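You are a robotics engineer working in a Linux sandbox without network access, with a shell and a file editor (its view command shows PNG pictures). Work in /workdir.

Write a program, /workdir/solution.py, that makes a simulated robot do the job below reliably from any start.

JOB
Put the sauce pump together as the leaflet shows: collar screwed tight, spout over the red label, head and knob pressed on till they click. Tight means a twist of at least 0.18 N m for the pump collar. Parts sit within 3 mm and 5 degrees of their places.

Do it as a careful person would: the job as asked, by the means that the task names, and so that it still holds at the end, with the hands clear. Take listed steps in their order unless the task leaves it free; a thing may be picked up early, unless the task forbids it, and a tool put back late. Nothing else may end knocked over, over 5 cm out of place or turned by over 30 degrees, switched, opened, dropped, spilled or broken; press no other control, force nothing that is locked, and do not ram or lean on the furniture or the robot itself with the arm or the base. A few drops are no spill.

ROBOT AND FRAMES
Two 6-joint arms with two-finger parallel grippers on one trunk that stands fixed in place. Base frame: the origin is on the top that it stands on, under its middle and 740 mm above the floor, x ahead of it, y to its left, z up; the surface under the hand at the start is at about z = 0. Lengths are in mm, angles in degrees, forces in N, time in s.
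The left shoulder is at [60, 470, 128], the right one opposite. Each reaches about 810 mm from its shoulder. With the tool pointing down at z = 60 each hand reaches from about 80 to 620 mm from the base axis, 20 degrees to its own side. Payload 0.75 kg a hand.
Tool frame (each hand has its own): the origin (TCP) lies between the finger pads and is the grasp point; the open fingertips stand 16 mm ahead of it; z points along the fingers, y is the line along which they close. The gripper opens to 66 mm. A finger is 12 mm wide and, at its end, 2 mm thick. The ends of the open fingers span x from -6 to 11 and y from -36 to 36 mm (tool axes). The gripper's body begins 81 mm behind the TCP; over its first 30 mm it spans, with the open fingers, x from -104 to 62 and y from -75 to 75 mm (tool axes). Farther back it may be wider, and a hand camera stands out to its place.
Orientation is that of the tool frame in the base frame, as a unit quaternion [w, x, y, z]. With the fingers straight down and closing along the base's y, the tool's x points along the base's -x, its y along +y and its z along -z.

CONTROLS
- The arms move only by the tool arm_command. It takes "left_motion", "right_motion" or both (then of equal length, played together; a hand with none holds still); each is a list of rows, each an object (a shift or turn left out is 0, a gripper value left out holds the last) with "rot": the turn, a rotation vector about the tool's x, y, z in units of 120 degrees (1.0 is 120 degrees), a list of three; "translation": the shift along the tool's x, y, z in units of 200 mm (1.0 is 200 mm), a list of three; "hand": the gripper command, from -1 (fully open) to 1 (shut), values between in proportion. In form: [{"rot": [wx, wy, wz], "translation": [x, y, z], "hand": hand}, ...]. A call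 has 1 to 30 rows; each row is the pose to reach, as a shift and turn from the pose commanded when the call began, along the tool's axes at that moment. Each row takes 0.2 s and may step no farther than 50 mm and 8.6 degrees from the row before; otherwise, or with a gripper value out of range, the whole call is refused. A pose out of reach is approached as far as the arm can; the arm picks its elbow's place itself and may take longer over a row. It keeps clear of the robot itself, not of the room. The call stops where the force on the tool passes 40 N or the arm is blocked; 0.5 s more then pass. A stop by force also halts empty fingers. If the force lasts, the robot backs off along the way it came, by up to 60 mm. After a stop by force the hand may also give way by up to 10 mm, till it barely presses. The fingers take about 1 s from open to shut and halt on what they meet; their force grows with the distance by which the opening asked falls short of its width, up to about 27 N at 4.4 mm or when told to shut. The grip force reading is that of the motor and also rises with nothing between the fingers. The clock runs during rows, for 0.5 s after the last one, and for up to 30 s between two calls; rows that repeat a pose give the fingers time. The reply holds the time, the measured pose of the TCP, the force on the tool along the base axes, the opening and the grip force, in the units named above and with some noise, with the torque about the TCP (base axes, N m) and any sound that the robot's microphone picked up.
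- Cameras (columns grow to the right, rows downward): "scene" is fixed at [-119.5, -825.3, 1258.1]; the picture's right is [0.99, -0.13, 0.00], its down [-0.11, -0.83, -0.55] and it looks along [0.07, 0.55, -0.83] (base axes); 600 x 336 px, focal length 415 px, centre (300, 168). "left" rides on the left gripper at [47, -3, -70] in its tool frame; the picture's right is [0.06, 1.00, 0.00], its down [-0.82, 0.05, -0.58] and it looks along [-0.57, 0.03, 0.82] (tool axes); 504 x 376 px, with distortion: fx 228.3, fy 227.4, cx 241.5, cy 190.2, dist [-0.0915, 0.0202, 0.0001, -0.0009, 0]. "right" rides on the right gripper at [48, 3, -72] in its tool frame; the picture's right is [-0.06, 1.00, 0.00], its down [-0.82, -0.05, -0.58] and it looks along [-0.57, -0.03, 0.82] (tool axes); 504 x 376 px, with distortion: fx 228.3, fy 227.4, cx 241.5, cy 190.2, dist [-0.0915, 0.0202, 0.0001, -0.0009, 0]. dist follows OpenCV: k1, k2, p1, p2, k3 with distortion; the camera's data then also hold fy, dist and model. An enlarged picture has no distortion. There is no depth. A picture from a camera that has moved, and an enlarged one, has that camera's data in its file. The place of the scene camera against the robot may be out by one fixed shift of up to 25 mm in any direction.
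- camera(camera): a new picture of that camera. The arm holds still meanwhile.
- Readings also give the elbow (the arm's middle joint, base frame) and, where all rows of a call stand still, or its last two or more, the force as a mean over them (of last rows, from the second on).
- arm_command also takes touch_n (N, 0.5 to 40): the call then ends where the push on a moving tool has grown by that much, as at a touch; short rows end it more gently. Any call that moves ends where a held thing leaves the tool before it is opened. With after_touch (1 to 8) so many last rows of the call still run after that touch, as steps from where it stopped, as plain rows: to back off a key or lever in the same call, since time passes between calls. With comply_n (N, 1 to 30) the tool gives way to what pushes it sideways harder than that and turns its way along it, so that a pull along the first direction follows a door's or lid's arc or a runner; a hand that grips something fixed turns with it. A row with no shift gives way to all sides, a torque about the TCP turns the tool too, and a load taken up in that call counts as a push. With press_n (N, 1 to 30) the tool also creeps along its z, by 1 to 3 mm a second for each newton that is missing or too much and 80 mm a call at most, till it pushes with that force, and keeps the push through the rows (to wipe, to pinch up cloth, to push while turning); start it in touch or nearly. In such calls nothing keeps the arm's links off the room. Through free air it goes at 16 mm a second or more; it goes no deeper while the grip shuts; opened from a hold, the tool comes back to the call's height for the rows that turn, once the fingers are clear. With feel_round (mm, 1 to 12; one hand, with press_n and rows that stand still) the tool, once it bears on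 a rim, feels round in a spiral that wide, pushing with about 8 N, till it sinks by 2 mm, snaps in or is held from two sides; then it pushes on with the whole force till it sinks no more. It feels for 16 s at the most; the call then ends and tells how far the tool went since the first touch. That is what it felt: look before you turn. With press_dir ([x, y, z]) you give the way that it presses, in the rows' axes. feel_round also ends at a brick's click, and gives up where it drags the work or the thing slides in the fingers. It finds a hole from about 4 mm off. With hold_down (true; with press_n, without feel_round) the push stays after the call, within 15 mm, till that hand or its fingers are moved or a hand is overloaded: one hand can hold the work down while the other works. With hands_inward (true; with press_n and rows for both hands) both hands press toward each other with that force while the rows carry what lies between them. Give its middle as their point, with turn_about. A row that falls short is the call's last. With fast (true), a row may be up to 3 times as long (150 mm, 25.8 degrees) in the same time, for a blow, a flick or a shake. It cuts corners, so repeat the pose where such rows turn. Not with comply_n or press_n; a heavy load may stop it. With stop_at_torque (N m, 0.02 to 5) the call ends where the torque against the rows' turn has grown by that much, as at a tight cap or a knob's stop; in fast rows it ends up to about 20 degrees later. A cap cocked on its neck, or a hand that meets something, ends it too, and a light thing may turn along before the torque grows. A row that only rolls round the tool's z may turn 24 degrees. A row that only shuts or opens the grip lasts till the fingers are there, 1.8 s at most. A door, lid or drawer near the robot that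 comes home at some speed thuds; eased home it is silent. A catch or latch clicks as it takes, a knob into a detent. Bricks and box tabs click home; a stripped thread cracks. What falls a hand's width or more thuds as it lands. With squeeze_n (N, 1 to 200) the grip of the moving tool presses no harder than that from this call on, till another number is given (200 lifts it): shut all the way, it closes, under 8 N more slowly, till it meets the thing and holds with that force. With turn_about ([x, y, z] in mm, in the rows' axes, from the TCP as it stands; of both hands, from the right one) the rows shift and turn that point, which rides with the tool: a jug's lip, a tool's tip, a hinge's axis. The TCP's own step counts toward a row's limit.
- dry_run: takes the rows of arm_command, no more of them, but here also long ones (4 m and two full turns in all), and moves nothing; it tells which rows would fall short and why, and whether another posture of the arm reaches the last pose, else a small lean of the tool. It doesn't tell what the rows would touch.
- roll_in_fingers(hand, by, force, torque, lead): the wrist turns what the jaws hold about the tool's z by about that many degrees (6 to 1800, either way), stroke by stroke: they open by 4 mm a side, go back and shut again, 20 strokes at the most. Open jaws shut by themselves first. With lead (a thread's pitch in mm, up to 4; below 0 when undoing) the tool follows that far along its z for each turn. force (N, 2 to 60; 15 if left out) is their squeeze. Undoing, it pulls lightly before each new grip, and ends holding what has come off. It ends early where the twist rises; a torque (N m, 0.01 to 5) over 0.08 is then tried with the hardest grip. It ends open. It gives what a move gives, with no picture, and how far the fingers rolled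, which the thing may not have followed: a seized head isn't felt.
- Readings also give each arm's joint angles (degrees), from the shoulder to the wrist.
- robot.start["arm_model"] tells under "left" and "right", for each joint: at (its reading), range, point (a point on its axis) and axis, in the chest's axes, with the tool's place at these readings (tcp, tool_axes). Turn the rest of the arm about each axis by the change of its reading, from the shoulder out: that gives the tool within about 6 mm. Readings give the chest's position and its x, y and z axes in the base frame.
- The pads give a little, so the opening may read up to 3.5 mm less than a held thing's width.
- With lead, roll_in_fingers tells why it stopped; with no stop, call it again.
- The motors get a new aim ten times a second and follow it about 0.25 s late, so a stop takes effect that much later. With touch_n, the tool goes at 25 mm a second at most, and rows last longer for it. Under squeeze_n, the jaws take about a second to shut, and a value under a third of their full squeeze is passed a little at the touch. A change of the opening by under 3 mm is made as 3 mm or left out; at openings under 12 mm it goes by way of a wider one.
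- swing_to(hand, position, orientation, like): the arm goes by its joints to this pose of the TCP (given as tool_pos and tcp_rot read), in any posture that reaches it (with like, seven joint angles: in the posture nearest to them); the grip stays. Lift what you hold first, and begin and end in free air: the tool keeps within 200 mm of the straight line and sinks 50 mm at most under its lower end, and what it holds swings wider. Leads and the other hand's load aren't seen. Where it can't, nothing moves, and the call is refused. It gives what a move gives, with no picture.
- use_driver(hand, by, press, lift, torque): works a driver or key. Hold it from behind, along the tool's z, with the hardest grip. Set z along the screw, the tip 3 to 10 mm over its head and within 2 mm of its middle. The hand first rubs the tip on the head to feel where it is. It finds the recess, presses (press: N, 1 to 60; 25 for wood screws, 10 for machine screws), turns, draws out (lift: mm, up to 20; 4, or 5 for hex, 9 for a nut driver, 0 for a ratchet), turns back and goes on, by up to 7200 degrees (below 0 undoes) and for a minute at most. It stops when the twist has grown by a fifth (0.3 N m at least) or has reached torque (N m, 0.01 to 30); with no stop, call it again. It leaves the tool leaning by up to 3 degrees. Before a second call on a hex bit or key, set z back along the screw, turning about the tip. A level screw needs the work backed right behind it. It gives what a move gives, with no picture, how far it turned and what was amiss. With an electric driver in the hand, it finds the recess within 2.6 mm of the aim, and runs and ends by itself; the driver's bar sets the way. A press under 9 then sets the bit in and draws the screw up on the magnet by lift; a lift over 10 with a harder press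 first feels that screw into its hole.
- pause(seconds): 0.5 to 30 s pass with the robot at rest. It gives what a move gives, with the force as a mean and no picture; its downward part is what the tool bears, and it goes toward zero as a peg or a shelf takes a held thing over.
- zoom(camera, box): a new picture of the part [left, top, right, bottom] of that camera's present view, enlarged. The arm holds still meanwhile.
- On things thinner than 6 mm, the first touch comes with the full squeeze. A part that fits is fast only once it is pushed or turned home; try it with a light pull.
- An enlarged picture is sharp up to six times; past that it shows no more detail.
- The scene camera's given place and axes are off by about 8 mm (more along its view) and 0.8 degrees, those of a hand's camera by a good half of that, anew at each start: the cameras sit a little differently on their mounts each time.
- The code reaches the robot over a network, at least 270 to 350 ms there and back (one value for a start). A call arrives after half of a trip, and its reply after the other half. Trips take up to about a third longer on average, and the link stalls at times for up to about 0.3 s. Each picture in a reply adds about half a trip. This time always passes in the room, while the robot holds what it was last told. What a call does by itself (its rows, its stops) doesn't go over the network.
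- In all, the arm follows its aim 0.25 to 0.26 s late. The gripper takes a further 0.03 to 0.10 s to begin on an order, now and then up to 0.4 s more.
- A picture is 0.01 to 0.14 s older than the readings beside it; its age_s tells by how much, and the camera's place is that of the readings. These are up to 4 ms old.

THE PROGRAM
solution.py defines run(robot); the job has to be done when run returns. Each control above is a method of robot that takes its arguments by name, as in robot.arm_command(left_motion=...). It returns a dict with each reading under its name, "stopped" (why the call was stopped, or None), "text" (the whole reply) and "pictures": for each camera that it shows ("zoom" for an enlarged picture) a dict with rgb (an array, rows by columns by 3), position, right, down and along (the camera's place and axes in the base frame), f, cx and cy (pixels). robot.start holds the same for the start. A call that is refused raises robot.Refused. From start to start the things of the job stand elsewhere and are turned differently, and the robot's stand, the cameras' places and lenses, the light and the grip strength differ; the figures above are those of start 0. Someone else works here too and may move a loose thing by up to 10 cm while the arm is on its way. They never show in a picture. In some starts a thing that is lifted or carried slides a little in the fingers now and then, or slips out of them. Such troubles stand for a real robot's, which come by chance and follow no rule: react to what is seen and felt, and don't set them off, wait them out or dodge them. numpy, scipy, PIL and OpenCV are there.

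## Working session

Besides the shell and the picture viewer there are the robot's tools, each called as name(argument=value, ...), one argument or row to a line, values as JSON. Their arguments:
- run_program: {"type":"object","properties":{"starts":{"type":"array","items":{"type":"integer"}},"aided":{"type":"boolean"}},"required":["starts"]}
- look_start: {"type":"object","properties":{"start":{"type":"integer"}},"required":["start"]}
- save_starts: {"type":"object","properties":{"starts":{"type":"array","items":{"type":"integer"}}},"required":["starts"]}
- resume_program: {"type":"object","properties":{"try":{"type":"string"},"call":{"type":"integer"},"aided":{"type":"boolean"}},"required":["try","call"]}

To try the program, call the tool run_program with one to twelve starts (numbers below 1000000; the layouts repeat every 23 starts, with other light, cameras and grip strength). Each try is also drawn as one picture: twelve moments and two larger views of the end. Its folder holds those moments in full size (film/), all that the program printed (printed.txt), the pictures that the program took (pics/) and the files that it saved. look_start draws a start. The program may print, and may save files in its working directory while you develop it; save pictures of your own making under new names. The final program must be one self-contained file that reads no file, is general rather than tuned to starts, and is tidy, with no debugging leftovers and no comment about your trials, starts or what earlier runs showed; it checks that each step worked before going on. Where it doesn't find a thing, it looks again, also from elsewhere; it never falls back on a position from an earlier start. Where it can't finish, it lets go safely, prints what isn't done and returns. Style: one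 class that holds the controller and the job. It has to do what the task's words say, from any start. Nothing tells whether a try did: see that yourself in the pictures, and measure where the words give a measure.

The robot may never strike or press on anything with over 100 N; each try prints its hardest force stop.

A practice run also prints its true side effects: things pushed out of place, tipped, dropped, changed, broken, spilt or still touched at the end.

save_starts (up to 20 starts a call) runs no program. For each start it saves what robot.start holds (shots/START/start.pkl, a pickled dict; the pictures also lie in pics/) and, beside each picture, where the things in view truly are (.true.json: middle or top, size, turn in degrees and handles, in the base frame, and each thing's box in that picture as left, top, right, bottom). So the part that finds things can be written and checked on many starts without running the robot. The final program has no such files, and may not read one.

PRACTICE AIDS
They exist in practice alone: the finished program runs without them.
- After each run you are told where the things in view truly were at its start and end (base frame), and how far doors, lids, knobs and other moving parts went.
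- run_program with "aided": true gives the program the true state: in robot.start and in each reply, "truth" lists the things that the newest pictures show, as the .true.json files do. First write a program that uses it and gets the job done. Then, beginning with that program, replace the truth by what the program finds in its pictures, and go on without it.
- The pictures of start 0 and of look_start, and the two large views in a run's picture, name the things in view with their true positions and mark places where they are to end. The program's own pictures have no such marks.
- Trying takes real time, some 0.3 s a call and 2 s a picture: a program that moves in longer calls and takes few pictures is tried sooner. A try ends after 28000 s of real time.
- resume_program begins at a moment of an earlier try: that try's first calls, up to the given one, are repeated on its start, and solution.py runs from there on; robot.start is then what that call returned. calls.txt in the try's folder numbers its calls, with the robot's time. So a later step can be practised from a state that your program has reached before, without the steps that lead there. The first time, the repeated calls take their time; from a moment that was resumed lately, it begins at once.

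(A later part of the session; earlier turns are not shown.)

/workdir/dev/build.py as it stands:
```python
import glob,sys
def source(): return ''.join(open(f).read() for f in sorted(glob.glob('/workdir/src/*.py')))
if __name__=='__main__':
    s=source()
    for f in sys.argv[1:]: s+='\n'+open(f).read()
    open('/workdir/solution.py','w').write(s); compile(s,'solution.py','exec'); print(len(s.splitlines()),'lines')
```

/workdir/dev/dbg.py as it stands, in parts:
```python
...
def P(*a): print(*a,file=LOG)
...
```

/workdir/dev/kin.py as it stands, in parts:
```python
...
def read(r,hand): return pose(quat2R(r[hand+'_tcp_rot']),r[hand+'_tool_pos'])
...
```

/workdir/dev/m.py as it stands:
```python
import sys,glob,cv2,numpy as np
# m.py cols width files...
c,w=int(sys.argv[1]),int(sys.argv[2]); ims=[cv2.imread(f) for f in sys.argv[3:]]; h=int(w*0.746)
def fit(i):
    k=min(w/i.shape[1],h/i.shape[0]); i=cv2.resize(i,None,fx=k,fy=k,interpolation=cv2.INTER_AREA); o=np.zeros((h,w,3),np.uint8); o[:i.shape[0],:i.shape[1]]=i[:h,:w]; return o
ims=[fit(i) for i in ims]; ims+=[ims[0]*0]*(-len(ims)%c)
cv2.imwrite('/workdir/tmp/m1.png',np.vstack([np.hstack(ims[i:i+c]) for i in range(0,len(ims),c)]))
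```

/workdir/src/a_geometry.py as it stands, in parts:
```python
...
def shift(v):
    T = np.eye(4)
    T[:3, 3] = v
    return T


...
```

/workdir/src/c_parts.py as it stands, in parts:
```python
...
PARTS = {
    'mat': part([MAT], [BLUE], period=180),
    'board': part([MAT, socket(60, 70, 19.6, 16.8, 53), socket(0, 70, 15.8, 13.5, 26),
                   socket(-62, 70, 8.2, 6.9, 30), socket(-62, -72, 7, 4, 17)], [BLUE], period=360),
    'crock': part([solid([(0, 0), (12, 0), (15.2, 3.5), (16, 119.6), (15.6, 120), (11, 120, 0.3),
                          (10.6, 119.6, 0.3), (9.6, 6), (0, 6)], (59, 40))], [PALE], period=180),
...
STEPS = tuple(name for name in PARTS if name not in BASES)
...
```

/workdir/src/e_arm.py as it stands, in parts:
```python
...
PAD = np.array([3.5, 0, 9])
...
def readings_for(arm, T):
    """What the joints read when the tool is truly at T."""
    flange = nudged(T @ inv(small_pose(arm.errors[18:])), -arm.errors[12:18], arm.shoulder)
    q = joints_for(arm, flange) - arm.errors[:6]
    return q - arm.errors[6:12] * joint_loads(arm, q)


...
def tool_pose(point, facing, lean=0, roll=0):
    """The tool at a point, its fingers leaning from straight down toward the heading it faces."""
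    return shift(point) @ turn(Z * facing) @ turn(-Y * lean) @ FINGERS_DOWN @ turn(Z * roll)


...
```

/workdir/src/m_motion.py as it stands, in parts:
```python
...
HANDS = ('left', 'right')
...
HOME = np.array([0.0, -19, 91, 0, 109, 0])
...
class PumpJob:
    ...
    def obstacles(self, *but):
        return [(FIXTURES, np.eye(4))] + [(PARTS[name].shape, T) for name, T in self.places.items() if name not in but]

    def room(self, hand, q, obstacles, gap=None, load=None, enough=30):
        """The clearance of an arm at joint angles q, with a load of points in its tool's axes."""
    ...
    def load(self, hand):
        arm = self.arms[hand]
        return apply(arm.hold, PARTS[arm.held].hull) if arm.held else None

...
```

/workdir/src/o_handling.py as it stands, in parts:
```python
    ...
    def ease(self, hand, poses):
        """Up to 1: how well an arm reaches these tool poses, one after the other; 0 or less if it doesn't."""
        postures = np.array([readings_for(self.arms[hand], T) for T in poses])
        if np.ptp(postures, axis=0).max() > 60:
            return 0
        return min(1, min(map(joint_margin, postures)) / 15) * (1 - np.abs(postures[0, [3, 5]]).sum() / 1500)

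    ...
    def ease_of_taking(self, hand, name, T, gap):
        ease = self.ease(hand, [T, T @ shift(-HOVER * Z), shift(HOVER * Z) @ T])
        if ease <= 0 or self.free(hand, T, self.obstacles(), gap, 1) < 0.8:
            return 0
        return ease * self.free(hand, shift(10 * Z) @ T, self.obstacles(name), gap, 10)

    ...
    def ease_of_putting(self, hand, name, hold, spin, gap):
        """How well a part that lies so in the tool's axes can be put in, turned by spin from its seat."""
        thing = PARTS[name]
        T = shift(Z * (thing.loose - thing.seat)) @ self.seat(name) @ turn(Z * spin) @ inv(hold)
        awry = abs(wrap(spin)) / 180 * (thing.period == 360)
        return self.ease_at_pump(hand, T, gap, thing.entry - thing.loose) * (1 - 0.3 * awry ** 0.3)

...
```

run_program(
  starts=[6,5,12,13],
  aided=true,
)

```text
start 6: the program crashed; ended at 184 s after 70 calls; force stops 0; side effects: sauce pump lid is still touched; picture: runs/020_start6/film.png
truly, at the start (base frame, mm): sauce crock middle [150.0, 52.0, 60.0], turned 41.0 degrees; crock lid middle [-129.0, -205.0, 23.0], turned 53.0 degrees; pump cylinder middle [117.0, 360.0, 64.0], turned -116.0 degrees; valve ball middle [330.0, 155.0, 16.0], turned 140.0 degrees; pump spring middle [340.0, 46.0, 31.0], turned -175.0 degrees; pump piston middle [387.0, 284.0, 51.0], turned 111.0 degrees; portion ring middle [267.0, 182.0, 15.0], turned 45.0 degrees; pump collar middle [223.0, -51.0, 13.0], turned -101.0 degrees; spout head middle [372.0, 233.0, 28.0], turned 45.0 degrees; pump knob middle [-103.0, -340.0, 17.0], turned -35.0 degrees; blue peg board middle [311.0, 226.0, 27.0], turned 45.0 degrees; glass cloth middle [432.0, 489.0, 24.0], its own corners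 [[409.0, 392.0, 13.0], [349.0, 513.0, 1.0], [442.0, 507.0, 58.0], [584.0, 455.0, 2.0]], 25% lying open
truly, at the end (base frame, mm): sauce crock middle [150.0, 52.0, 60.0], turned 41.0 degrees; crock lid middle [158.0, 24.0, 151.0], turned -140.0 degrees; pump cylinder middle [117.0, 360.0, 64.0], turned -116.0 degrees; valve ball middle [330.0, 155.0, 16.0], turned 140.0 degrees; pump spring middle [340.0, 46.0, 31.0], turned -175.0 degrees; pump piston middle [387.0, 284.0, 51.0], turned 111.0 degrees; portion ring middle [267.0, 182.0, 15.0], turned 45.0 degrees; pump collar middle [223.0, -51.0, 13.0], turned -101.0 degrees; spout head middle [372.0, 233.0, 28.0], turned 45.0 degrees; pump knob middle [-103.0, -340.0, 17.0], turned -35.0 degrees; blue peg board middle [311.0, 226.0, 27.0], turned 45.0 degrees; glass cloth middle [432.0, 489.0, 24.0], its own corners [[409.0, 392.0, 13.0], [349.0, 513.0, 1.0], [442.0, 507.0, 58.0], [584.0, 455.0, 2.0]], 25% lying open; blue lid board middle [-95.0, -230.0, 8.0], turned 53.0 degrees; sauce pump leaflet middle [-229.0, 121.0, 133.0], turned 48.0 degrees
Traceback (most recent call last):
  File "solution.py", line 1577, in run
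    t=time.process_time(); hand=J.take(name); J.next=[name]; J.put(hand); tr(J,name)
                                                             ~~~~~^^^^^^
  File "solution.py", line 1386, in put
    T = self.offer(hand)
  File "solution.py", line 1373, in offer
    self.see_pump(hand, thing.mate)
    ~~~~~~~~~~~~~^^^^^^^^^^^^^^^^^^
  File "solution.py", line 1312, in see_pump
    raise Trouble(f'the {name} is not where it was', 'crock')
<run_path>.Trouble: ('the crock is not where it was', 'crock')

start 5: the program crashed; ended at 450 s after 198 calls; force stops 0; side effects: none; picture: runs/020_start5/film.png
truly, at the start (base frame, mm): sauce crock middle [188.0, -9.0, 60.0], turned 61.0 degrees; crock lid middle [-173.0, -214.0, 23.0], turned 62.0 degrees; pump cylinder middle [91.0, 51.0, 64.0], turned -133.0 degrees; valve ball middle [332.0, 125.0, 16.0], turned -96.0 degrees; pump spring middle [40.0, 80.0, 31.0], turned -16.0 degrees; pump piston middle [127.0, 105.0, 10.0], turned -55.0 degrees; portion ring middle [232.0, 147.0, 15.0], turned 45.0 degrees; pump collar middle [120.0, -136.0, 13.0], turned 21.0 degrees; spout head middle [297.0, 222.0, 18.0], turned -96.0 degrees; pump knob middle [-103.0, -373.0, 14.0], turned -150.0 degrees; glass cloth middle [397.0, 453.0, 24.0], its own corners [[373.0, 357.0, 13.0], [314.0, 478.0, 1.0], [406.0, 472.0, 58.0], [549.0, 420.0, 2.0]], 25% lying open; blue peg board middle [276.0, 191.0, 27.0], turned 45.0 degrees
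truly, at the end (base frame, mm): sauce crock middle [188.0, -9.0, 60.0], turned 61.0 degrees; crock lid middle [188.0, -9.0, 127.0], turned 61.0 degrees; pump cylinder middle [188.0, -10.0, 87.0], turned 61.0 degrees; valve ball middle [188.0, -10.0, 42.0], turned -43.0 degrees; pump spring middle [188.0, -10.0, 90.0], turned -119.0 degrees; pump piston middle [127.0, 105.0, 10.0], turned -55.0 degrees; portion ring middle [232.0, 147.0, 15.0], turned 45.0 degrees; pump collar middle [120.0, -136.0, 13.0], turned 21.0 degrees; spout head middle [297.0, 222.0, 18.0], turned -96.0 degrees; pump knob middle [-103.0, -373.0, 14.0], turned -150.0 degrees; blue peg board middle [276.0, 191.0, 27.0], turned 45.0 degrees; glass cloth middle [397.0, 453.0, 24.0], its own corners [[373.0, 357.0, 13.0], [314.0, 478.0, 1.0], [406.0, 472.0, 58.0], [549.0, 420.0, 2.0]], 25% lying open; blue lid board middle [-136.0, -233.0, 8.0], turned 62.0 degrees
Traceback (most recent call last):
  File "solution.py", line 1577, in run
    t=time.process_time(); hand=J.take(name); J.next=[name]; J.put(hand); tr(J,name)
                                ~~~~~~^^^^^^
  File "solution.py", line 1330, in take
    grip = self.choose_grip(name)
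  File "solution.py", line 1263, in choose_grip
    raise Trouble(f'no hand can take the {name} where it lies')
<run_path>.Trouble: no hand can take the piston where it lies

start 12: the program crashed; ended at 129 s after 54 calls; force stops 0; side effects: none; picture: runs/020_start12/film.png
truly, at the start (base frame, mm): sauce crock middle [185.0, 7.0, 60.0], turned 45.0 degrees; crock lid middle [-132.0, -192.0, 23.0], turned 10.0 degrees; pump cylinder middle [364.0, 10.0, 17.0], turned -133.0 degrees; valve ball middle [360.0, 158.0, 16.0], turned -148.0 degrees; pump spring middle [375.0, 318.0, 31.0], turned -34.0 degrees; pump piston middle [63.0, 108.0, 43.0], turned -158.0 degrees; portion ring middle [239.0, 144.0, 15.0], turned 43.0 degrees; pump collar middle [117.0, -321.0, 13.0], turned 27.0 degrees; spout head middle [346.0, 190.0, 28.0], turned 43.0 degrees; pump knob middle [272.0, -155.0, 9.0], turned -118.0 degrees; glass cloth middle [397.0, 453.0, 24.0], its own corners [[373.0, 357.0, 13.0], [314.0, 478.0, 1.0], [406.0, 472.0, 58.0], [549.0, 420.0, 2.0]], 25% lying open; blue peg board middle [284.0, 186.0, 27.0], turned 43.0 degrees
truly, at the end (base frame, mm): sauce crock middle [185.0, 7.0, 60.0], turned 45.0 degrees; crock lid middle [-132.0, -192.0, 23.0], turned 10.0 degrees; pump cylinder middle [364.0, 10.0, 17.0], turned -133.0 degrees; valve ball middle [360.0, 158.0, 16.0], turned -148.0 degrees; pump spring middle [375.0, 318.0, 31.0], turned -34.0 degrees; pump piston middle [63.0, 108.0, 43.0], turned -158.0 degrees; portion ring middle [239.0, 144.0, 15.0], turned 43.0 degrees; pump collar middle [117.0, -321.0, 13.0], turned 27.0 degrees; spout head middle [346.0, 190.0, 28.0], turned 43.0 degrees; pump knob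 middle [272.0, -155.0, 9.0], turned -118.0 degrees; glass cloth middle [397.0, 453.0, 24.0], its own corners [[373.0, 357.0, 13.0], [314.0, 478.0, 1.0], [406.0, 472.0, 58.0], [549.0, 420.0, 2.0]], 25% lying open; blue peg board middle [284.0, 186.0, 27.0], turned 43.0 degrees
Traceback (most recent call last):
  File "solution.py", line 1573, in run
    cheat(J,STEPS)
    ~~~~~^^^^^^^^^
  File "solution.py", line 1568, in cheat
    J.places[n]=max((J.examine('scene',n,T,spread_of([4,4,2],[3,3,5])) for s,T in G),key=lambda f:f.score).pose
                ~~~^^^^^^^^^^^^^^^^^^^^^^^^^^^^^^^^^^^^^^^^^^^^^^^^^^^^^^^^^^^^^^^^^^^^^^^^^^^^^^^^^^^^^^^
ValueError: max() iterable argument is empty

start 13: the program crashed; ended at 364 s after 154 calls; force stops 0; side effects: none; picture: runs/020_start13/film.png
truly, at the start (base frame, mm): sauce crock middle [161.0, 3.0, 60.0], turned 46.0 degrees; crock lid middle [-157.0, -174.0, 23.0], turned 52.0 degrees; pump cylinder middle [368.0, 314.0, 64.0], turned -85.0 degrees; valve ball middle [295.0, 132.0, 16.0], turned -75.0 degrees; pump spring middle [327.0, 30.0, 12.0], turned -136.0 degrees; pump piston middle [94.0, 103.0, 43.0], turned -170.0 degrees; portion ring middle [232.0, 147.0, 15.0], turned 45.0 degrees; pump collar middle [100.0, -331.0, 13.0], turned 128.0 degrees; spout head middle [346.0, 187.0, 18.0], turned 10.0 degrees; pump knob middle [-107.0, -312.0, 17.0], turned 19.0 degrees; glass cloth middle [397.0, 453.0, 24.0], its own corners [[373.0, 357.0, 13.0], [314.0, 478.0, 1.0], [406.0, 472.0, 58.0], [549.0, 420.0, 2.0]], 25% lying open; blue peg board middle [276.0, 191.0, 27.0], turned 45.0 degrees
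truly, at the end (base frame, mm): sauce crock middle [161.0, 3.0, 60.0], turned 46.0 degrees; crock lid middle [161.0, 3.0, 127.0], turned 46.0 degrees; pump cylinder middle [161.0, 2.0, 87.0], turned 59.0 degrees; valve ball middle [161.0, 2.0, 42.0], turned -43.0 degrees; pump spring middle [327.0, 30.0, 12.0], turned -136.0 degrees; pump piston middle [94.0, 103.0, 43.0], turned -170.0 degrees; portion ring middle [232.0, 147.0, 15.0], turned 45.0 degrees; pump collar middle [100.0, -331.0, 13.0], turned 128.0 degrees; spout head middle [346.0, 187.0, 18.0], turned 10.0 degrees; pump knob middle [-107.0, -312.0, 17.0], turned 19.0 degrees; blue peg board middle [276.0, 191.0, 27.0], turned 45.0 degrees; blue lid board middle [-124.0, -200.0, 8.0], turned 52.0 degrees; sauce pump leaflet middle [-242.0, 45.0, 133.0], turned 43.0 degrees
Traceback (most recent call last):
  File "solution.py", line 1577, in run
    t=time.process_time(); hand=J.take(name); J.next=[name]; J.put(hand); tr(J,name)
                                ~~~~~~^^^^^^
  File "solution.py", line 1330, in take
    grip = self.choose_grip(name)
  File "solution.py", line 1263, in choose_grip
    raise Trouble(f'no hand can take the {name} where it lies')
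<run_path>.Trouble: no hand can take the spring where it lies
```

```bash
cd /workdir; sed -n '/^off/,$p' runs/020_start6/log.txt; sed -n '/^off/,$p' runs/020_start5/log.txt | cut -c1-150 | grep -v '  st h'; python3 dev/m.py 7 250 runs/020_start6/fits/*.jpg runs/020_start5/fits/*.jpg
```

```text
off [0.5  0.74 0.  ]
STATE cal call 52
grip lid right 0 64 0.9
  fit 56 lid right 0.77 238 moved [-1.9  1.7  0.7  0.2  0.3 -0.4] tilt 0.4 vs truth [-1.4  2.4  0.7] 0
  fit 59 lid right 0.72 282 moved [ 0.  -0.  -0.2  0.1  0.1 -0. ] tilt 0.5 vs truth [-1.4  2.4  0.5] 0
at grip [ 0.59 -0.61  1.66 -0.25 -0.1  -0.07]
gap 43.7 44 27.0
  fit 66 lid right 0.64 322 moved [0.  0.6 0.1 0.3 0.1 0. ] tilt 0.3 vs truth [-1.1  1.7  0.5] 0
  fit 69 lid right 0.68 310 moved [ 0.5  0.8 -6.4  0.2  0.5 -0. ] tilt 0.9 vs truth [0.4 0.8 1.6] 0
  fit 70 crock right 0.00 48 moved [ 0.1 -0.3 -0.  -0.  -0.   0.3] tilt 0.0 vs truth [ 0.6  0.4 -0. ] 0
off [-0.1   1.91  0.  ]
  fit 54 piston scene 0.38 94 moved [-0.9  0.   0.2 -0.2  0.4 -2.4] tilt 96.4 vs truth [3.8 3.6 0.6] 97
  fit 56 head scene 0.41 175 moved [-0.2 -0.2 -0.4 -0.3 -0.8  0.8] tilt 90.8 vs truth [-1.6  2.4 -0.5] 90
  fit 57 head scene 0.18 173 moved [ 2.9 -7.4 -1.1 -0.8  0.8 -3.8] tilt 90.7 vs truth [ 7.1  1.5 -1.1] 90
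STATE cal call 57
grip lid right 0 64 0.96
  fit 60 lid right 0.75 249 moved [-0.4 -3.5 -0.5 -0.1 -0.2  0.8] tilt 0.2 vs truth [-0.5 -1.6 -0.5] 0
  fit 63 lid right 0.74 259 moved [-0.3 -0.3 -0.1  0.  -0.   0. ] tilt 0.2 vs truth [-0.8 -1.9 -0.6] 0
at grip [-0.31  1.1  -0.24  0.18  0.22  0.05]
gap 42.1 44 29.7
  fit 67 lid right 0.70 297 moved [ 0.9  0.1 -0.  -0.2 -0.6 -0.1] tilt 0.9 vs truth [-0.7 -2.3 -0.4] 0
  fit 69 lid right 0.68 298 moved [-0.   0.5 -0.2  0.   0.3  0. ] tilt 0.7 vs truth [-1.2  1.6  1.1] 1
  fit 70 crock right 0.86 56 moved [-0.7  0.  -0.  -0.   0.   0. ] tilt 0.0 vs truth [-0.8  1.9 -0. ] 0
  fit 77 lid right 0.70 297 moved [-0.4  0.4  0.2  0.   0.2  0.1] tilt 0.2 vs truth [-1.2  1.8  0.5] 0
  TRUE lid ([188.0, -8.0, 127.0], [112.0, 141.0], 61.0, 0)
  fit 86 lid right 0.71 264 moved [ 0.1  0.1  0.7  0.  -0.1 -0.1] tilt 0.1 vs truth [-0.7  1.   0.2] 0
  TRUE lid ([188.0, -8.0, 127.0], [112.0, 141.0], 61.0, 0)
  TRUE crock ([188.0, -9.0, 60.0], [0.0, 120.0], 61.0, 0)
cpu 2.8319055969999987
STATE lid call 86
grip cylinder right 15 59 0.86
  fit 89 cylinder right 0.66 186 moved [-1.3 -0.7 -0.4 -0.  -0.1  0. ] tilt 0.1 vs truth [-1.4  1.2 -0.4] 0
  fit 92 cylinder right 0.66 211 moved [ 0.1  0.2 -0.2 -0.  -0.  -0. ] tilt 0.1 vs truth [-1.4  1.4 -0.5] 0
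at grip [-0.24 -0.42 -0.41 -0.19  0.12 -0.16]
gap 36.8 39 30.0
  fit 97 cylinder right 0.71 173 moved [-0.4  0.5  0.6 -0.2  0.6 -0. ] tilt 0.7 vs truth [-2.3  1.4 -0.7] 1
  fit 100 cylinder right 0.79 169 moved [ 0.4  0.3  0.2 -0.  -0.1 -0. ] tilt 3.7 vs truth [-0.5  0.7 -0.6] 3
  fit 101 lid right 0.74 207 moved [ 0.3  0.2  0.4  0.1 -0.1  0. ] tilt 0.1 vs truth [-0.5  1.2 -0.1] 0
  fit 110 cylinder right 0.74 170 moved [ 0.1  0.3  0.   0.1 -0.  -0. ] tilt 0.2 vs truth [-1.1  1.  -0.3] 0
  TRUE cylinder ([188.0, -7.0, 87.0], [23.0, 151.0], 62.0, 0)
  fit 130 cylinder right 0.87 116 moved [-0.1  0.5 -0.5 -0.1 -0.  -0. ] tilt 0.1 vs truth [-0.6  0.6 -0.5] 0
  TRUE cylinder ([188.0, -7.0, 87.0], [23.0, 151.0], 62.0, 0)
  TRUE crock ([188.0, -9.0, 60.0], [0.0, 120.0], 61.0, 0)
cpu 3.7027332410000007
STATE cylinder call 130
grip ball right 30 35 0.79
  fit 134 ball right 0.67 104 moved [-1.5  2.2 -0.   0.   0.   0.9] tilt 0.1 vs truth [-1.6  4.1 -0. ] 0
  fit 137 ball right 0.66 152 moved [-0.1 -0.2  0.1  0.   0.   0.3] tilt 0.1 vs truth [-1.7  3.9  0.1] 0
at grip [ 0.14  1.24 -0.66  0.24 -0.03 -0.07]
gap 13.1 15 29.5
  fit 144 ball right 0.28 156 moved [ 0.4  0.1  0.   0.  -0.  -0. ] tilt 0.2 vs truth [-1.4  3.8  0.7] 3
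  fit 146 ball right 0.34 157 moved [ 0.2 -0.   0.3  0.  -0.  -0. ] tilt 0.4 vs truth [-0.3  2.9  0. ] 3
  fit 147 cylinder right 0.83 110 moved [-0.2  2.2  0.1 -0.  -0.  -0. ] tilt 0.0 vs truth [-0.7  2.4  0.1] 0
  fit 151 ball right 0.30 159 moved [-0.4 -1.2  0.7 -0.  -0.  -0. ] tilt 0.2 vs truth [-1.1  1.8  1.1] 3
  fit 153 ball right 0.37 160 moved [ 0.1 -0.3 -0.  -0.  -0.   0. ] tilt 0.2 vs truth [-1.   1.6  0.9] 3
  TRUE ball ([188.0, -8.0, 42.0], [29.0, 54.0], -43.0, 50)
  fit 161 ball right 0.00 0 moved [ 0.  0.  0.  0.  0. -0.] tilt 0.0 vs truth [-0.7  3.4  0. ] 50
  TRUE ball ([188.0, -8.0, 42.0], [29.0, 54.0], -43.0, 50)
  TRUE crock ([188.0, -9.0, 60.0], [0.0, 120.0], 61.0, 0)
cpu 4.1487286810000015
STATE ball call 161
grip spring right 30 44 0.73
  fit 164 spring right 0.55 549 moved [-1.8 -1.9 -0.3  0.1 -0.1 -0.1] tilt 0.1 vs truth [-1.9 -0.  -0.3] 0
  fit 167 spring right 0.50 661 moved [-0.2 -0.  -0.1  0.  -0.1 -0. ] tilt 0.2 vs truth [-2.2 -0.1 -0.4] 0
at grip [ 0.51 -0.27 -0.54 -0.04  0.05 -0.24]
gap 22.3 24 30.3
  fit 173 spring right 0.50 571 moved [-0.4  0.   0.2 -0.6  0.1 -0.2] tilt 0.5 vs truth [-3.6  0.2 -0.1] 1
  fit 175 spring right 0.47 605 moved [ 0.2  0.4 -0.4  1.5 -0.5  0.1] tilt 1.5 vs truth [-0.7  3.  -0.8] 0
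  fit 176 cylinder right 0.73 103 moved [ 0.6 -1.2 -0.2 -0.   0.  -0. ] tilt 0.0 vs truth [-0.1  2.2 -0.2] 0
  fit 184 spring right 0.42 604 moved [ 0.3 -0.2  0.  -0.2 -0.5  0.2] tilt 0.7 vs truth [-0.2  2.3 -0.9] 2
  TRUE spring ([188.0, -10.0, 90.0], [59.0, 121.0], -119.0, 0)
  fit 198 spring right 0.00 0 moved [0. 0. 0. 0. 0. 0.] tilt 0.0 vs truth [-0.1  4.2  0. ] 0
  TRUE spring ([188.0, -10.0, 90.0], [59.0, 121.0], -119.0, 0)
  TRUE crock ([188.0, -9.0, 60.0], [0.0, 120.0], 61.0, 0)
cpu 7.204569034000002
STATE spring call 198
```

View /workdir/tmp/m1.png

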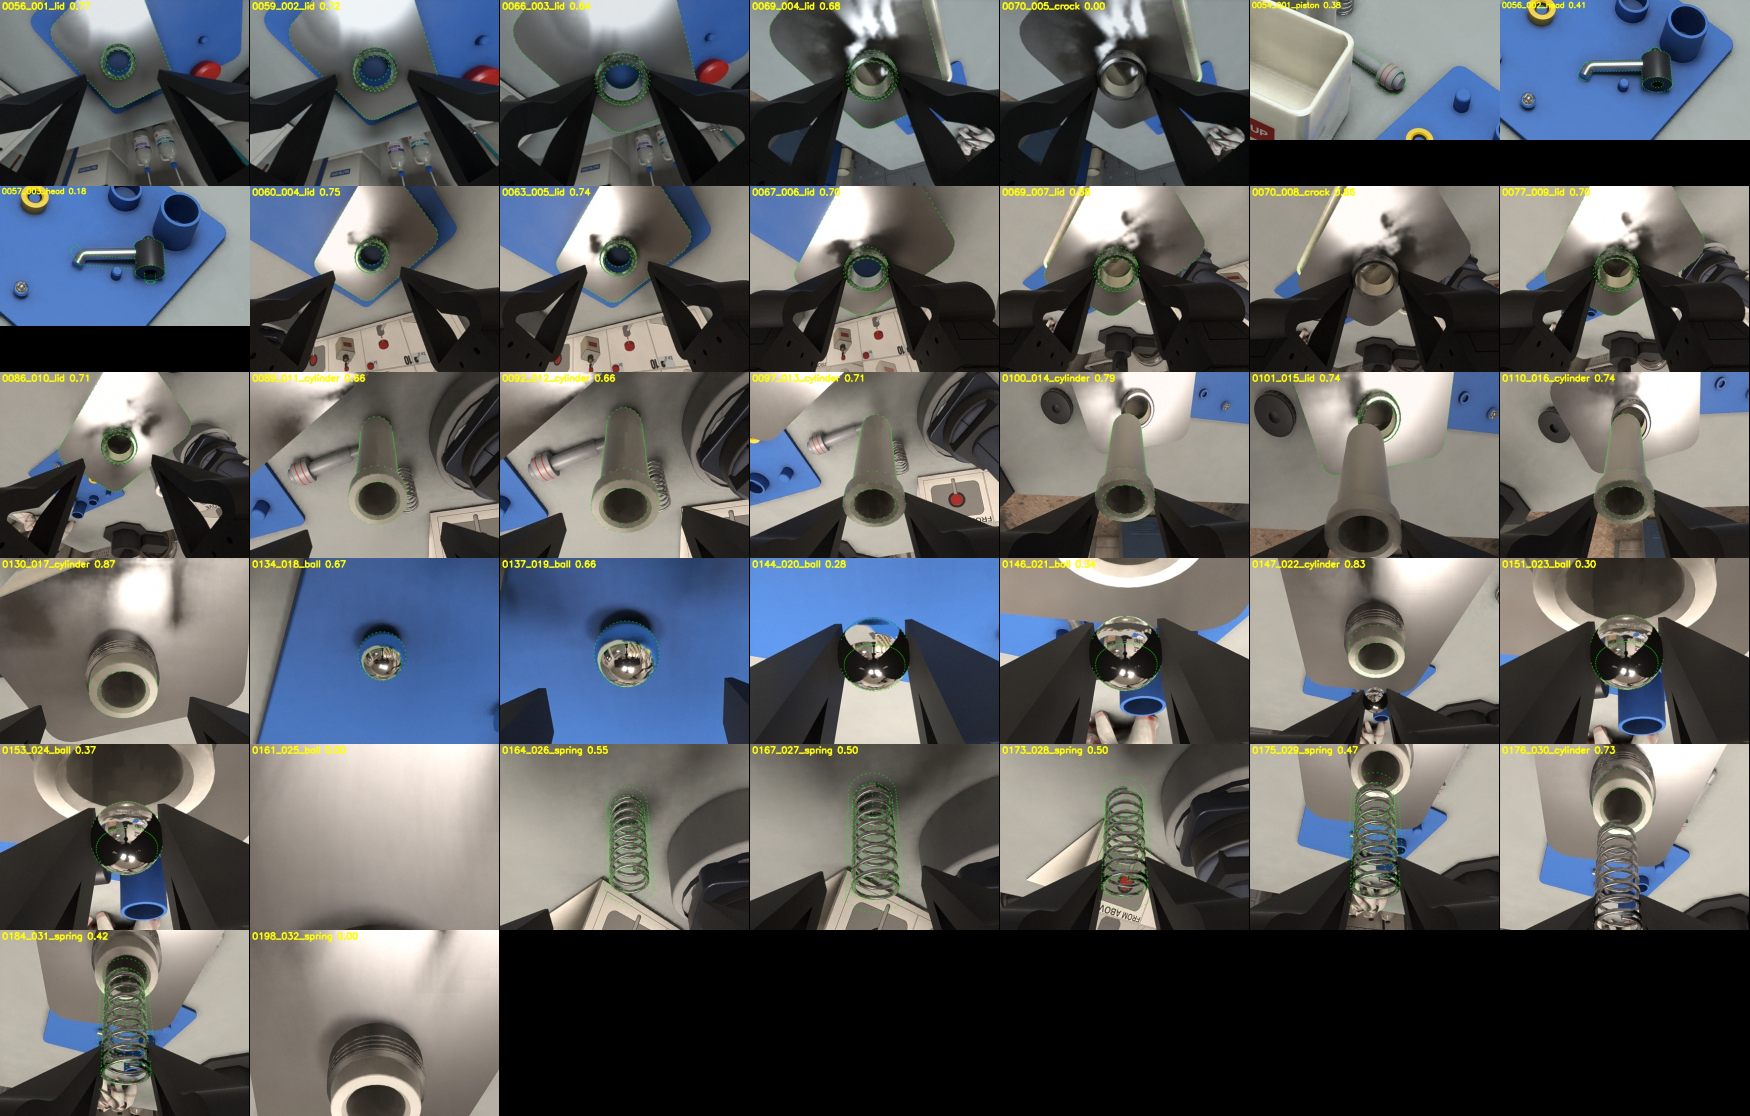

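```bash
cd /workdir; cat >> dev/lib.py <<'E'
TRUE={'crock':'sauce crock','lid':'crock lid','cylinder':'pump cylinder','ball':'valve ball','spring':'pump spring','piston':'pump piston','ring':'portion ring','collar':'pump collar','head':'spout head','knob':'pump knob','board':'blue peg board'}
def offline(path):
    J=PumpJob.__new__(PumpJob); d,truth,n=pickle.load(open(path,'rb')); J.__dict__.update(d); J.truth=truth
    for a in J.arms.values(): a.q=HOME.copy(); a.gap=66
    return J
E
cat > tmp/d3.py <<'E'
exec(open('/workdir/dev/lib.py').read())
for path,name in (('runs/020_start13/state_ball.pkl','spring'),('runs/020_start5/state_spring.pkl','piston'),('runs/020_start5/state_spring.pkl','head'),('runs/020_start13/state_ball.pkl','head')):
    J=offline(path); T=J.places[name]; th=PARTS[name]; print(name,T[:3,3],T[:3,2],T[:3,0])
    if name=='head': J.places['piston']=shift(J.places['crock'][:3,3]+115*Z); J.done=['crock',*STEPS[:5]]
    hold,w=th.holds[-1]
    for hand in HANDS:
        for lean in (30,45,60,75,90,-30,-45,-60,-75,-90):
            G=[hold@tool_pose(0*Z,az,lean)@shift(-PAD) for az in range(0,360,15)]
            g=min(G,key=lambda g:(T@g)[2,2]); P=T@g; q=readings_for(J.arms[hand],P)
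            puts=[J.ease_of_putting(hand,name,inv(g),s,w+20) for s in range(0,360,15)]
            print(' ',hand,lean,q.round(),'ease %.2f'%J.ease(hand,[P,P@shift(-55*Z),shift(55*Z)@P]),'room %.1f'%J.room(hand,q,J.obstacles(),w+20),'take %.2f'%J.ease_of_taking(hand,name,P,w+20),'put %.2f'%max(puts))
E
python3 tmp/d3.py
```

```text
spring [341.41   9.12  11.21] [-0.7   0.71 -0.01] [-0.01  0.01  1.  ]
  left 30 [  69.   25.  127. -143.   36.  -15.] ease 0.89 room -32.6 take 0.00 put 0.99
  left 45 [  67.   21.  121. -109.   15.  -51.] ease 0.15 room -15.4 take 0.00 put 0.94
  left 60 [  64.   21.  111.  -27.   19. -135.] ease 0.45 room -16.0 take 0.00 put 0.89
  left 75 [  62.   25.   98.   -5.   40. -157.] ease 0.83 room -16.2 take 0.00 put 0.87
  left 90 [  60.   33.   82.    1.   62. -163.] ease 0.53 room -5.6 take 0.00 put 0.16
  left -30 [  68.   24.  127. -143.   34.  163.] ease 0.45 room -15.4 take 0.00 put 0.93
  left -45 [  66.   20.  120. -105.   14.  124.] ease 0.11 room -15.5 take 0.00 put 0.92
  left -60 [ 64.  21. 109. -24.  20.  42.] ease 0.54 room -16.1 take 0.00 put 0.92
  left -75 [61. 26. 96. -5. 41. 22.] ease 0.98 room -16.0 take 0.00 put 0.91
  left -90 [60. 34. 80.  1. 63. 16.] ease 0.99 room 0.2 take 0.00 put 0.91
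  right 30 [ 80.  80.  11. -55. 118. -64.] ease -0.83 room -34.0 take 0.00 put 0.99
  right 45 [ 78.  77.  11. -42. 114. -62.] ease -0.82 room -32.4 take 0.00 put 0.94
  right 60 [ 74.  73.  11. -29. 108. -61.] ease -0.83 room -10.1 take 0.00 put 0.89
  right 75 [ 70.  64.  24. -15.  97. -60.] ease -0.84 room -16.2 take 0.00 put 0.88
  right 90 [ 65.  54.  43.  -1.  82. -64.] ease 0.65 room -5.6 take 0.00 put 0.86
  right -30 [ 80.  80.  11. -56. 119. 115.] ease -0.78 room -34.8 take 0.00 put 0.92
  right -45 [ 77.  76.  11. -42. 114. 118.] ease -0.79 room -33.0 take 0.00 put 0.92
  right -60 [ 74.  73.  11. -29. 109. 118.] ease -0.80 room -12.4 take 0.00 put 0.91
  right -75 [ 70.  62.  28. -15.  95. 120.] ease -0.80 room -16.0 take 0.00 put 0.91
  right -90 [ 65.  53.  45.  -1.  81. 115.] ease 0.76 room 0.2 take 0.00 put 0.90
piston [162.98 136.69  15.38] [-0.75 -0.65 -0.11] [-0.08 -0.07  0.99]
  left 30 [100.  51.  76. -35. 108. -28.] ease 0.23 room -58.8 take 0.00 put 1.00
  left 45 [ 98.  42.  83. -28.  96. -29.] ease 0.96 room -48.2 take 0.00 put 0.96
  left 60 [ 95.  33.  91. -22.  83. -31.] ease 0.96 room -43.5 take 0.00 put 0.89
  left 75 [ 90.  25.  99. -14.  70. -37.] ease 0.97 room -43.6 take 0.00 put 0.88
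  left 90 [ 85.  19. 107.  -3.  57. -47.] ease 0.97 room -15.0 take 0.00 put 0.00
  left -30 [ 99.  49.  77. -35. 108. 151.] ease 0.25 room -56.5 take 0.00 put 0.92
  left -45 [ 97.  40.  85. -28.  95. 151.] ease 0.88 room -47.0 take 0.00 put 0.92
  left -60 [ 94.  32.  93. -22.  82. 148.] ease 0.89 room -31.8 take 0.00 put 0.91
  left -75 [ 89.  24. 101. -14.  69. 142.] ease 0.90 room -7.8 take 0.00 put 0.90
  left -90 [ 83.  18. 108.  -3.  56. 132.] ease 0.91 room -17.4 take 0.00 put 0.90
  right 30 [100.  42.  96. -93.  54. -43.] ease 0.91 room -58.8 take 0.00 put 1.00
  right 45 [ 98.  38.  93. -71.  44. -65.] ease 0.91 room -48.2 take 0.00 put 0.96
  right 60 [ 94.  37.  86. -42.  44. -94.] ease 0.91 room -43.5 take 0.00 put 0.89
  right 75 [  89.   39.   75.  -18.   54. -117.] ease 0.91 room -43.6 take 0.00 put 0.88
  right 90 [  85.   46.   59.   -3.   71. -130.] ease 0.91 room -15.0 take 0.00 put 0.86
  right -30 [100.  41.  96. -93.  53. 136.] ease 0.85 room -56.5 take 0.00 put 0.92
  right -45 [ 97.  37.  92. -70.  44. 113.] ease 0.88 room -47.0 take 0.00 put 0.91
  right -60 [ 93.  37.  85. -41.  44.  84.] ease 0.92 room -31.8 take 0.00 put 0.91
  right -75 [ 89.  40.  73. -17.  55.  62.] ease 0.95 room -7.8 take 0.00 put 0.91
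  right -90 [84. 47. 57. -3. 72. 49.] ease 0.97 room -17.4 take 0.00 put 0.90
head [317.81 253.13  21.68] [-0.99  0.1  -0.01] [-0.03 -0.12  0.99]
  left 30 [ 80.  13. 151. -89.  58. -23.] ease 0.93 room -21.8 take 0.00 put 0.95
  left 45 [ 73.   4. 147. -74.  45. -47.] ease 0.92 room -1.2 take 0.00 put 0.93
  left 60 [ 64.  -0. 141. -48.  39. -79.] ease 0.92 room -1.3 take 0.00 put 0.90
  left 75 [  55.    1.  133.  -22.   43. -109.] ease 0.91 room -1.3 take 0.00 put 0.87
  left 90 [  48.    5.  125.   -5.   53. -129.] ease 0.91 room -1.3 take 0.00 put 0.85
  left -30 [ 79.  11. 150. -88.  57. 154.] ease 0.84 room -4.5 take 0.00 put 0.90
  left -45 [ 71.   2. 146. -72.  44. 129.] ease 0.87 room -0.9 take 0.00 put 0.90
  left -60 [ 62.  -0. 139. -46.  39.  97.] ease 0.90 room -1.2 take 0.00 put 0.89
  left -75 [ 54.   1. 132. -20.  43.  68.] ease 0.94 room -1.0 take 0.00 put 0.89
  left -90 [ 47.   7. 123.  -4.  54.  49.] ease 0.96 room -1.2 take 0.00 put 0.89
  right 30 [ 86.  79.  12. -59.  89. -78.] ease -0.74 room -20.2 take 0.00 put 0.71
  right 45 [ 84.  76.  12. -44.  88. -83.] ease -0.73 room -18.2 take 0.00 put 0.71
  right 60 [ 80.  73.  12. -29.  88. -88.] ease -0.73 room -17.4 take 0.00 put 0.68
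  right 75 [ 76.  71.  12. -13.  89. -93.] ease -0.74 room -25.9 take 0.00 put 0.67
  right 90 [ 72.  71.  12.   2.  91. -97.] ease -0.74 room -19.4 take 0.00 put 0.66
  right -30 [ 86.  79.  12. -59.  89. 101.] ease -0.71 room -18.8 take 0.00 put 0.69
  right -45 [ 83.  75.  12. -44.  87.  96.] ease -0.72 room -19.6 take 0.00 put 0.69
  right -60 [ 80.  73.  12. -28.  87.  91.] ease -0.73 room -18.9 take 0.00 put 0.68
  right -75 [ 76.  71.  12. -13.  88.  86.] ease -0.74 room -30.6 take 0.00 put 0.68
  right -90 [72. 71. 12.  3. 91. 82.] ease -0.75 room -17.6 take 0.00 put 0.68
head [305.48 203.53  21.7 ] [ 0.16 -0.99 -0.  ] [0.11 0.02 0.99]
  left 30 [ 58.  59.  52. -18. 124. -26.] ease -1.59 room -34.8 take 0.00 put 0.94
  left 45 [ 57.  49.  64. -12. 109. -24.] ease -0.05 room -4.0 take 0.00 put 0.92
  left 60 [ 54.  38.  77.  -6.  93. -24.] ease 0.98 room 2.4 take 0.98 put 0.89
  left 75 [ 51.  29.  89.  -0.  76. -27.] ease 0.98 room 3.7 take 0.98 put 0.87
  left 90 [ 48.  21. 101.   8.  60. -34.] ease 0.97 room 3.7 take 0.97 put 0.85
  left -30 [ 59.  57.  54. -18. 124. 154.] ease -1.49 room 1.8 take 0.00 put 0.91
  left -45 [ 57.  47.  67. -12. 108. 156.] ease 0.02 room 2.0 take 0.02 put 0.90
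  left -60 [ 54.  36.  79.  -6.  92. 155.] ease 0.89 room 2.7 take 0.89 put 0.90
  left -75 [ 51.  27.  92.  -1.  76. 152.] ease 0.90 room 3.5 take 0.90 put 0.90
  left -90 [ 47.  19. 103.   7.  59. 145.] ease 0.90 room 2.8 take 0.90 put 0.90
  right 30 [57. 54. 63. 75. 39. 94.] ease 0.78 room -34.8 take 0.00 put 0.72
  right 45 [ 59.  56.  49.  43.  48. 125.] ease 0.64 room -4.0 take 0.00 put 0.71
  right 60 [ 61.  72.  11.  23.  76. 148.] ease -0.78 room 2.8 take 0.00 put 0.70
  right 75 [ 64.  71.  11.  13.  88. 152.] ease -0.79 room -0.0 take 0.00 put 0.68
  right 90 [ 66.  71.  11.   5. 101. 154.] ease -0.79 room -3.1 take 0.00 put 0.67
  right -30 [ 58.  54.  62.  73.  39. -83.] ease 0.79 room 1.8 take 0.78 put 0.70
  right -45 [ 59.  57.  46.  42.  49. -52.] ease 0.61 room 2.0 take 0.61 put 0.70
  right -60 [ 62.  72.  11.  22.  75. -32.] ease -0.85 room 1.9 take 0.00 put 0.71
  right -75 [ 64.  71.  11.  13.  88. -28.] ease -0.86 room -0.0 take 0.00 put 0.69
  right -90 [ 67.  71.  11.   5. 100. -26.] ease -0.86 room -3.4 take 0.00 put 0.69
```

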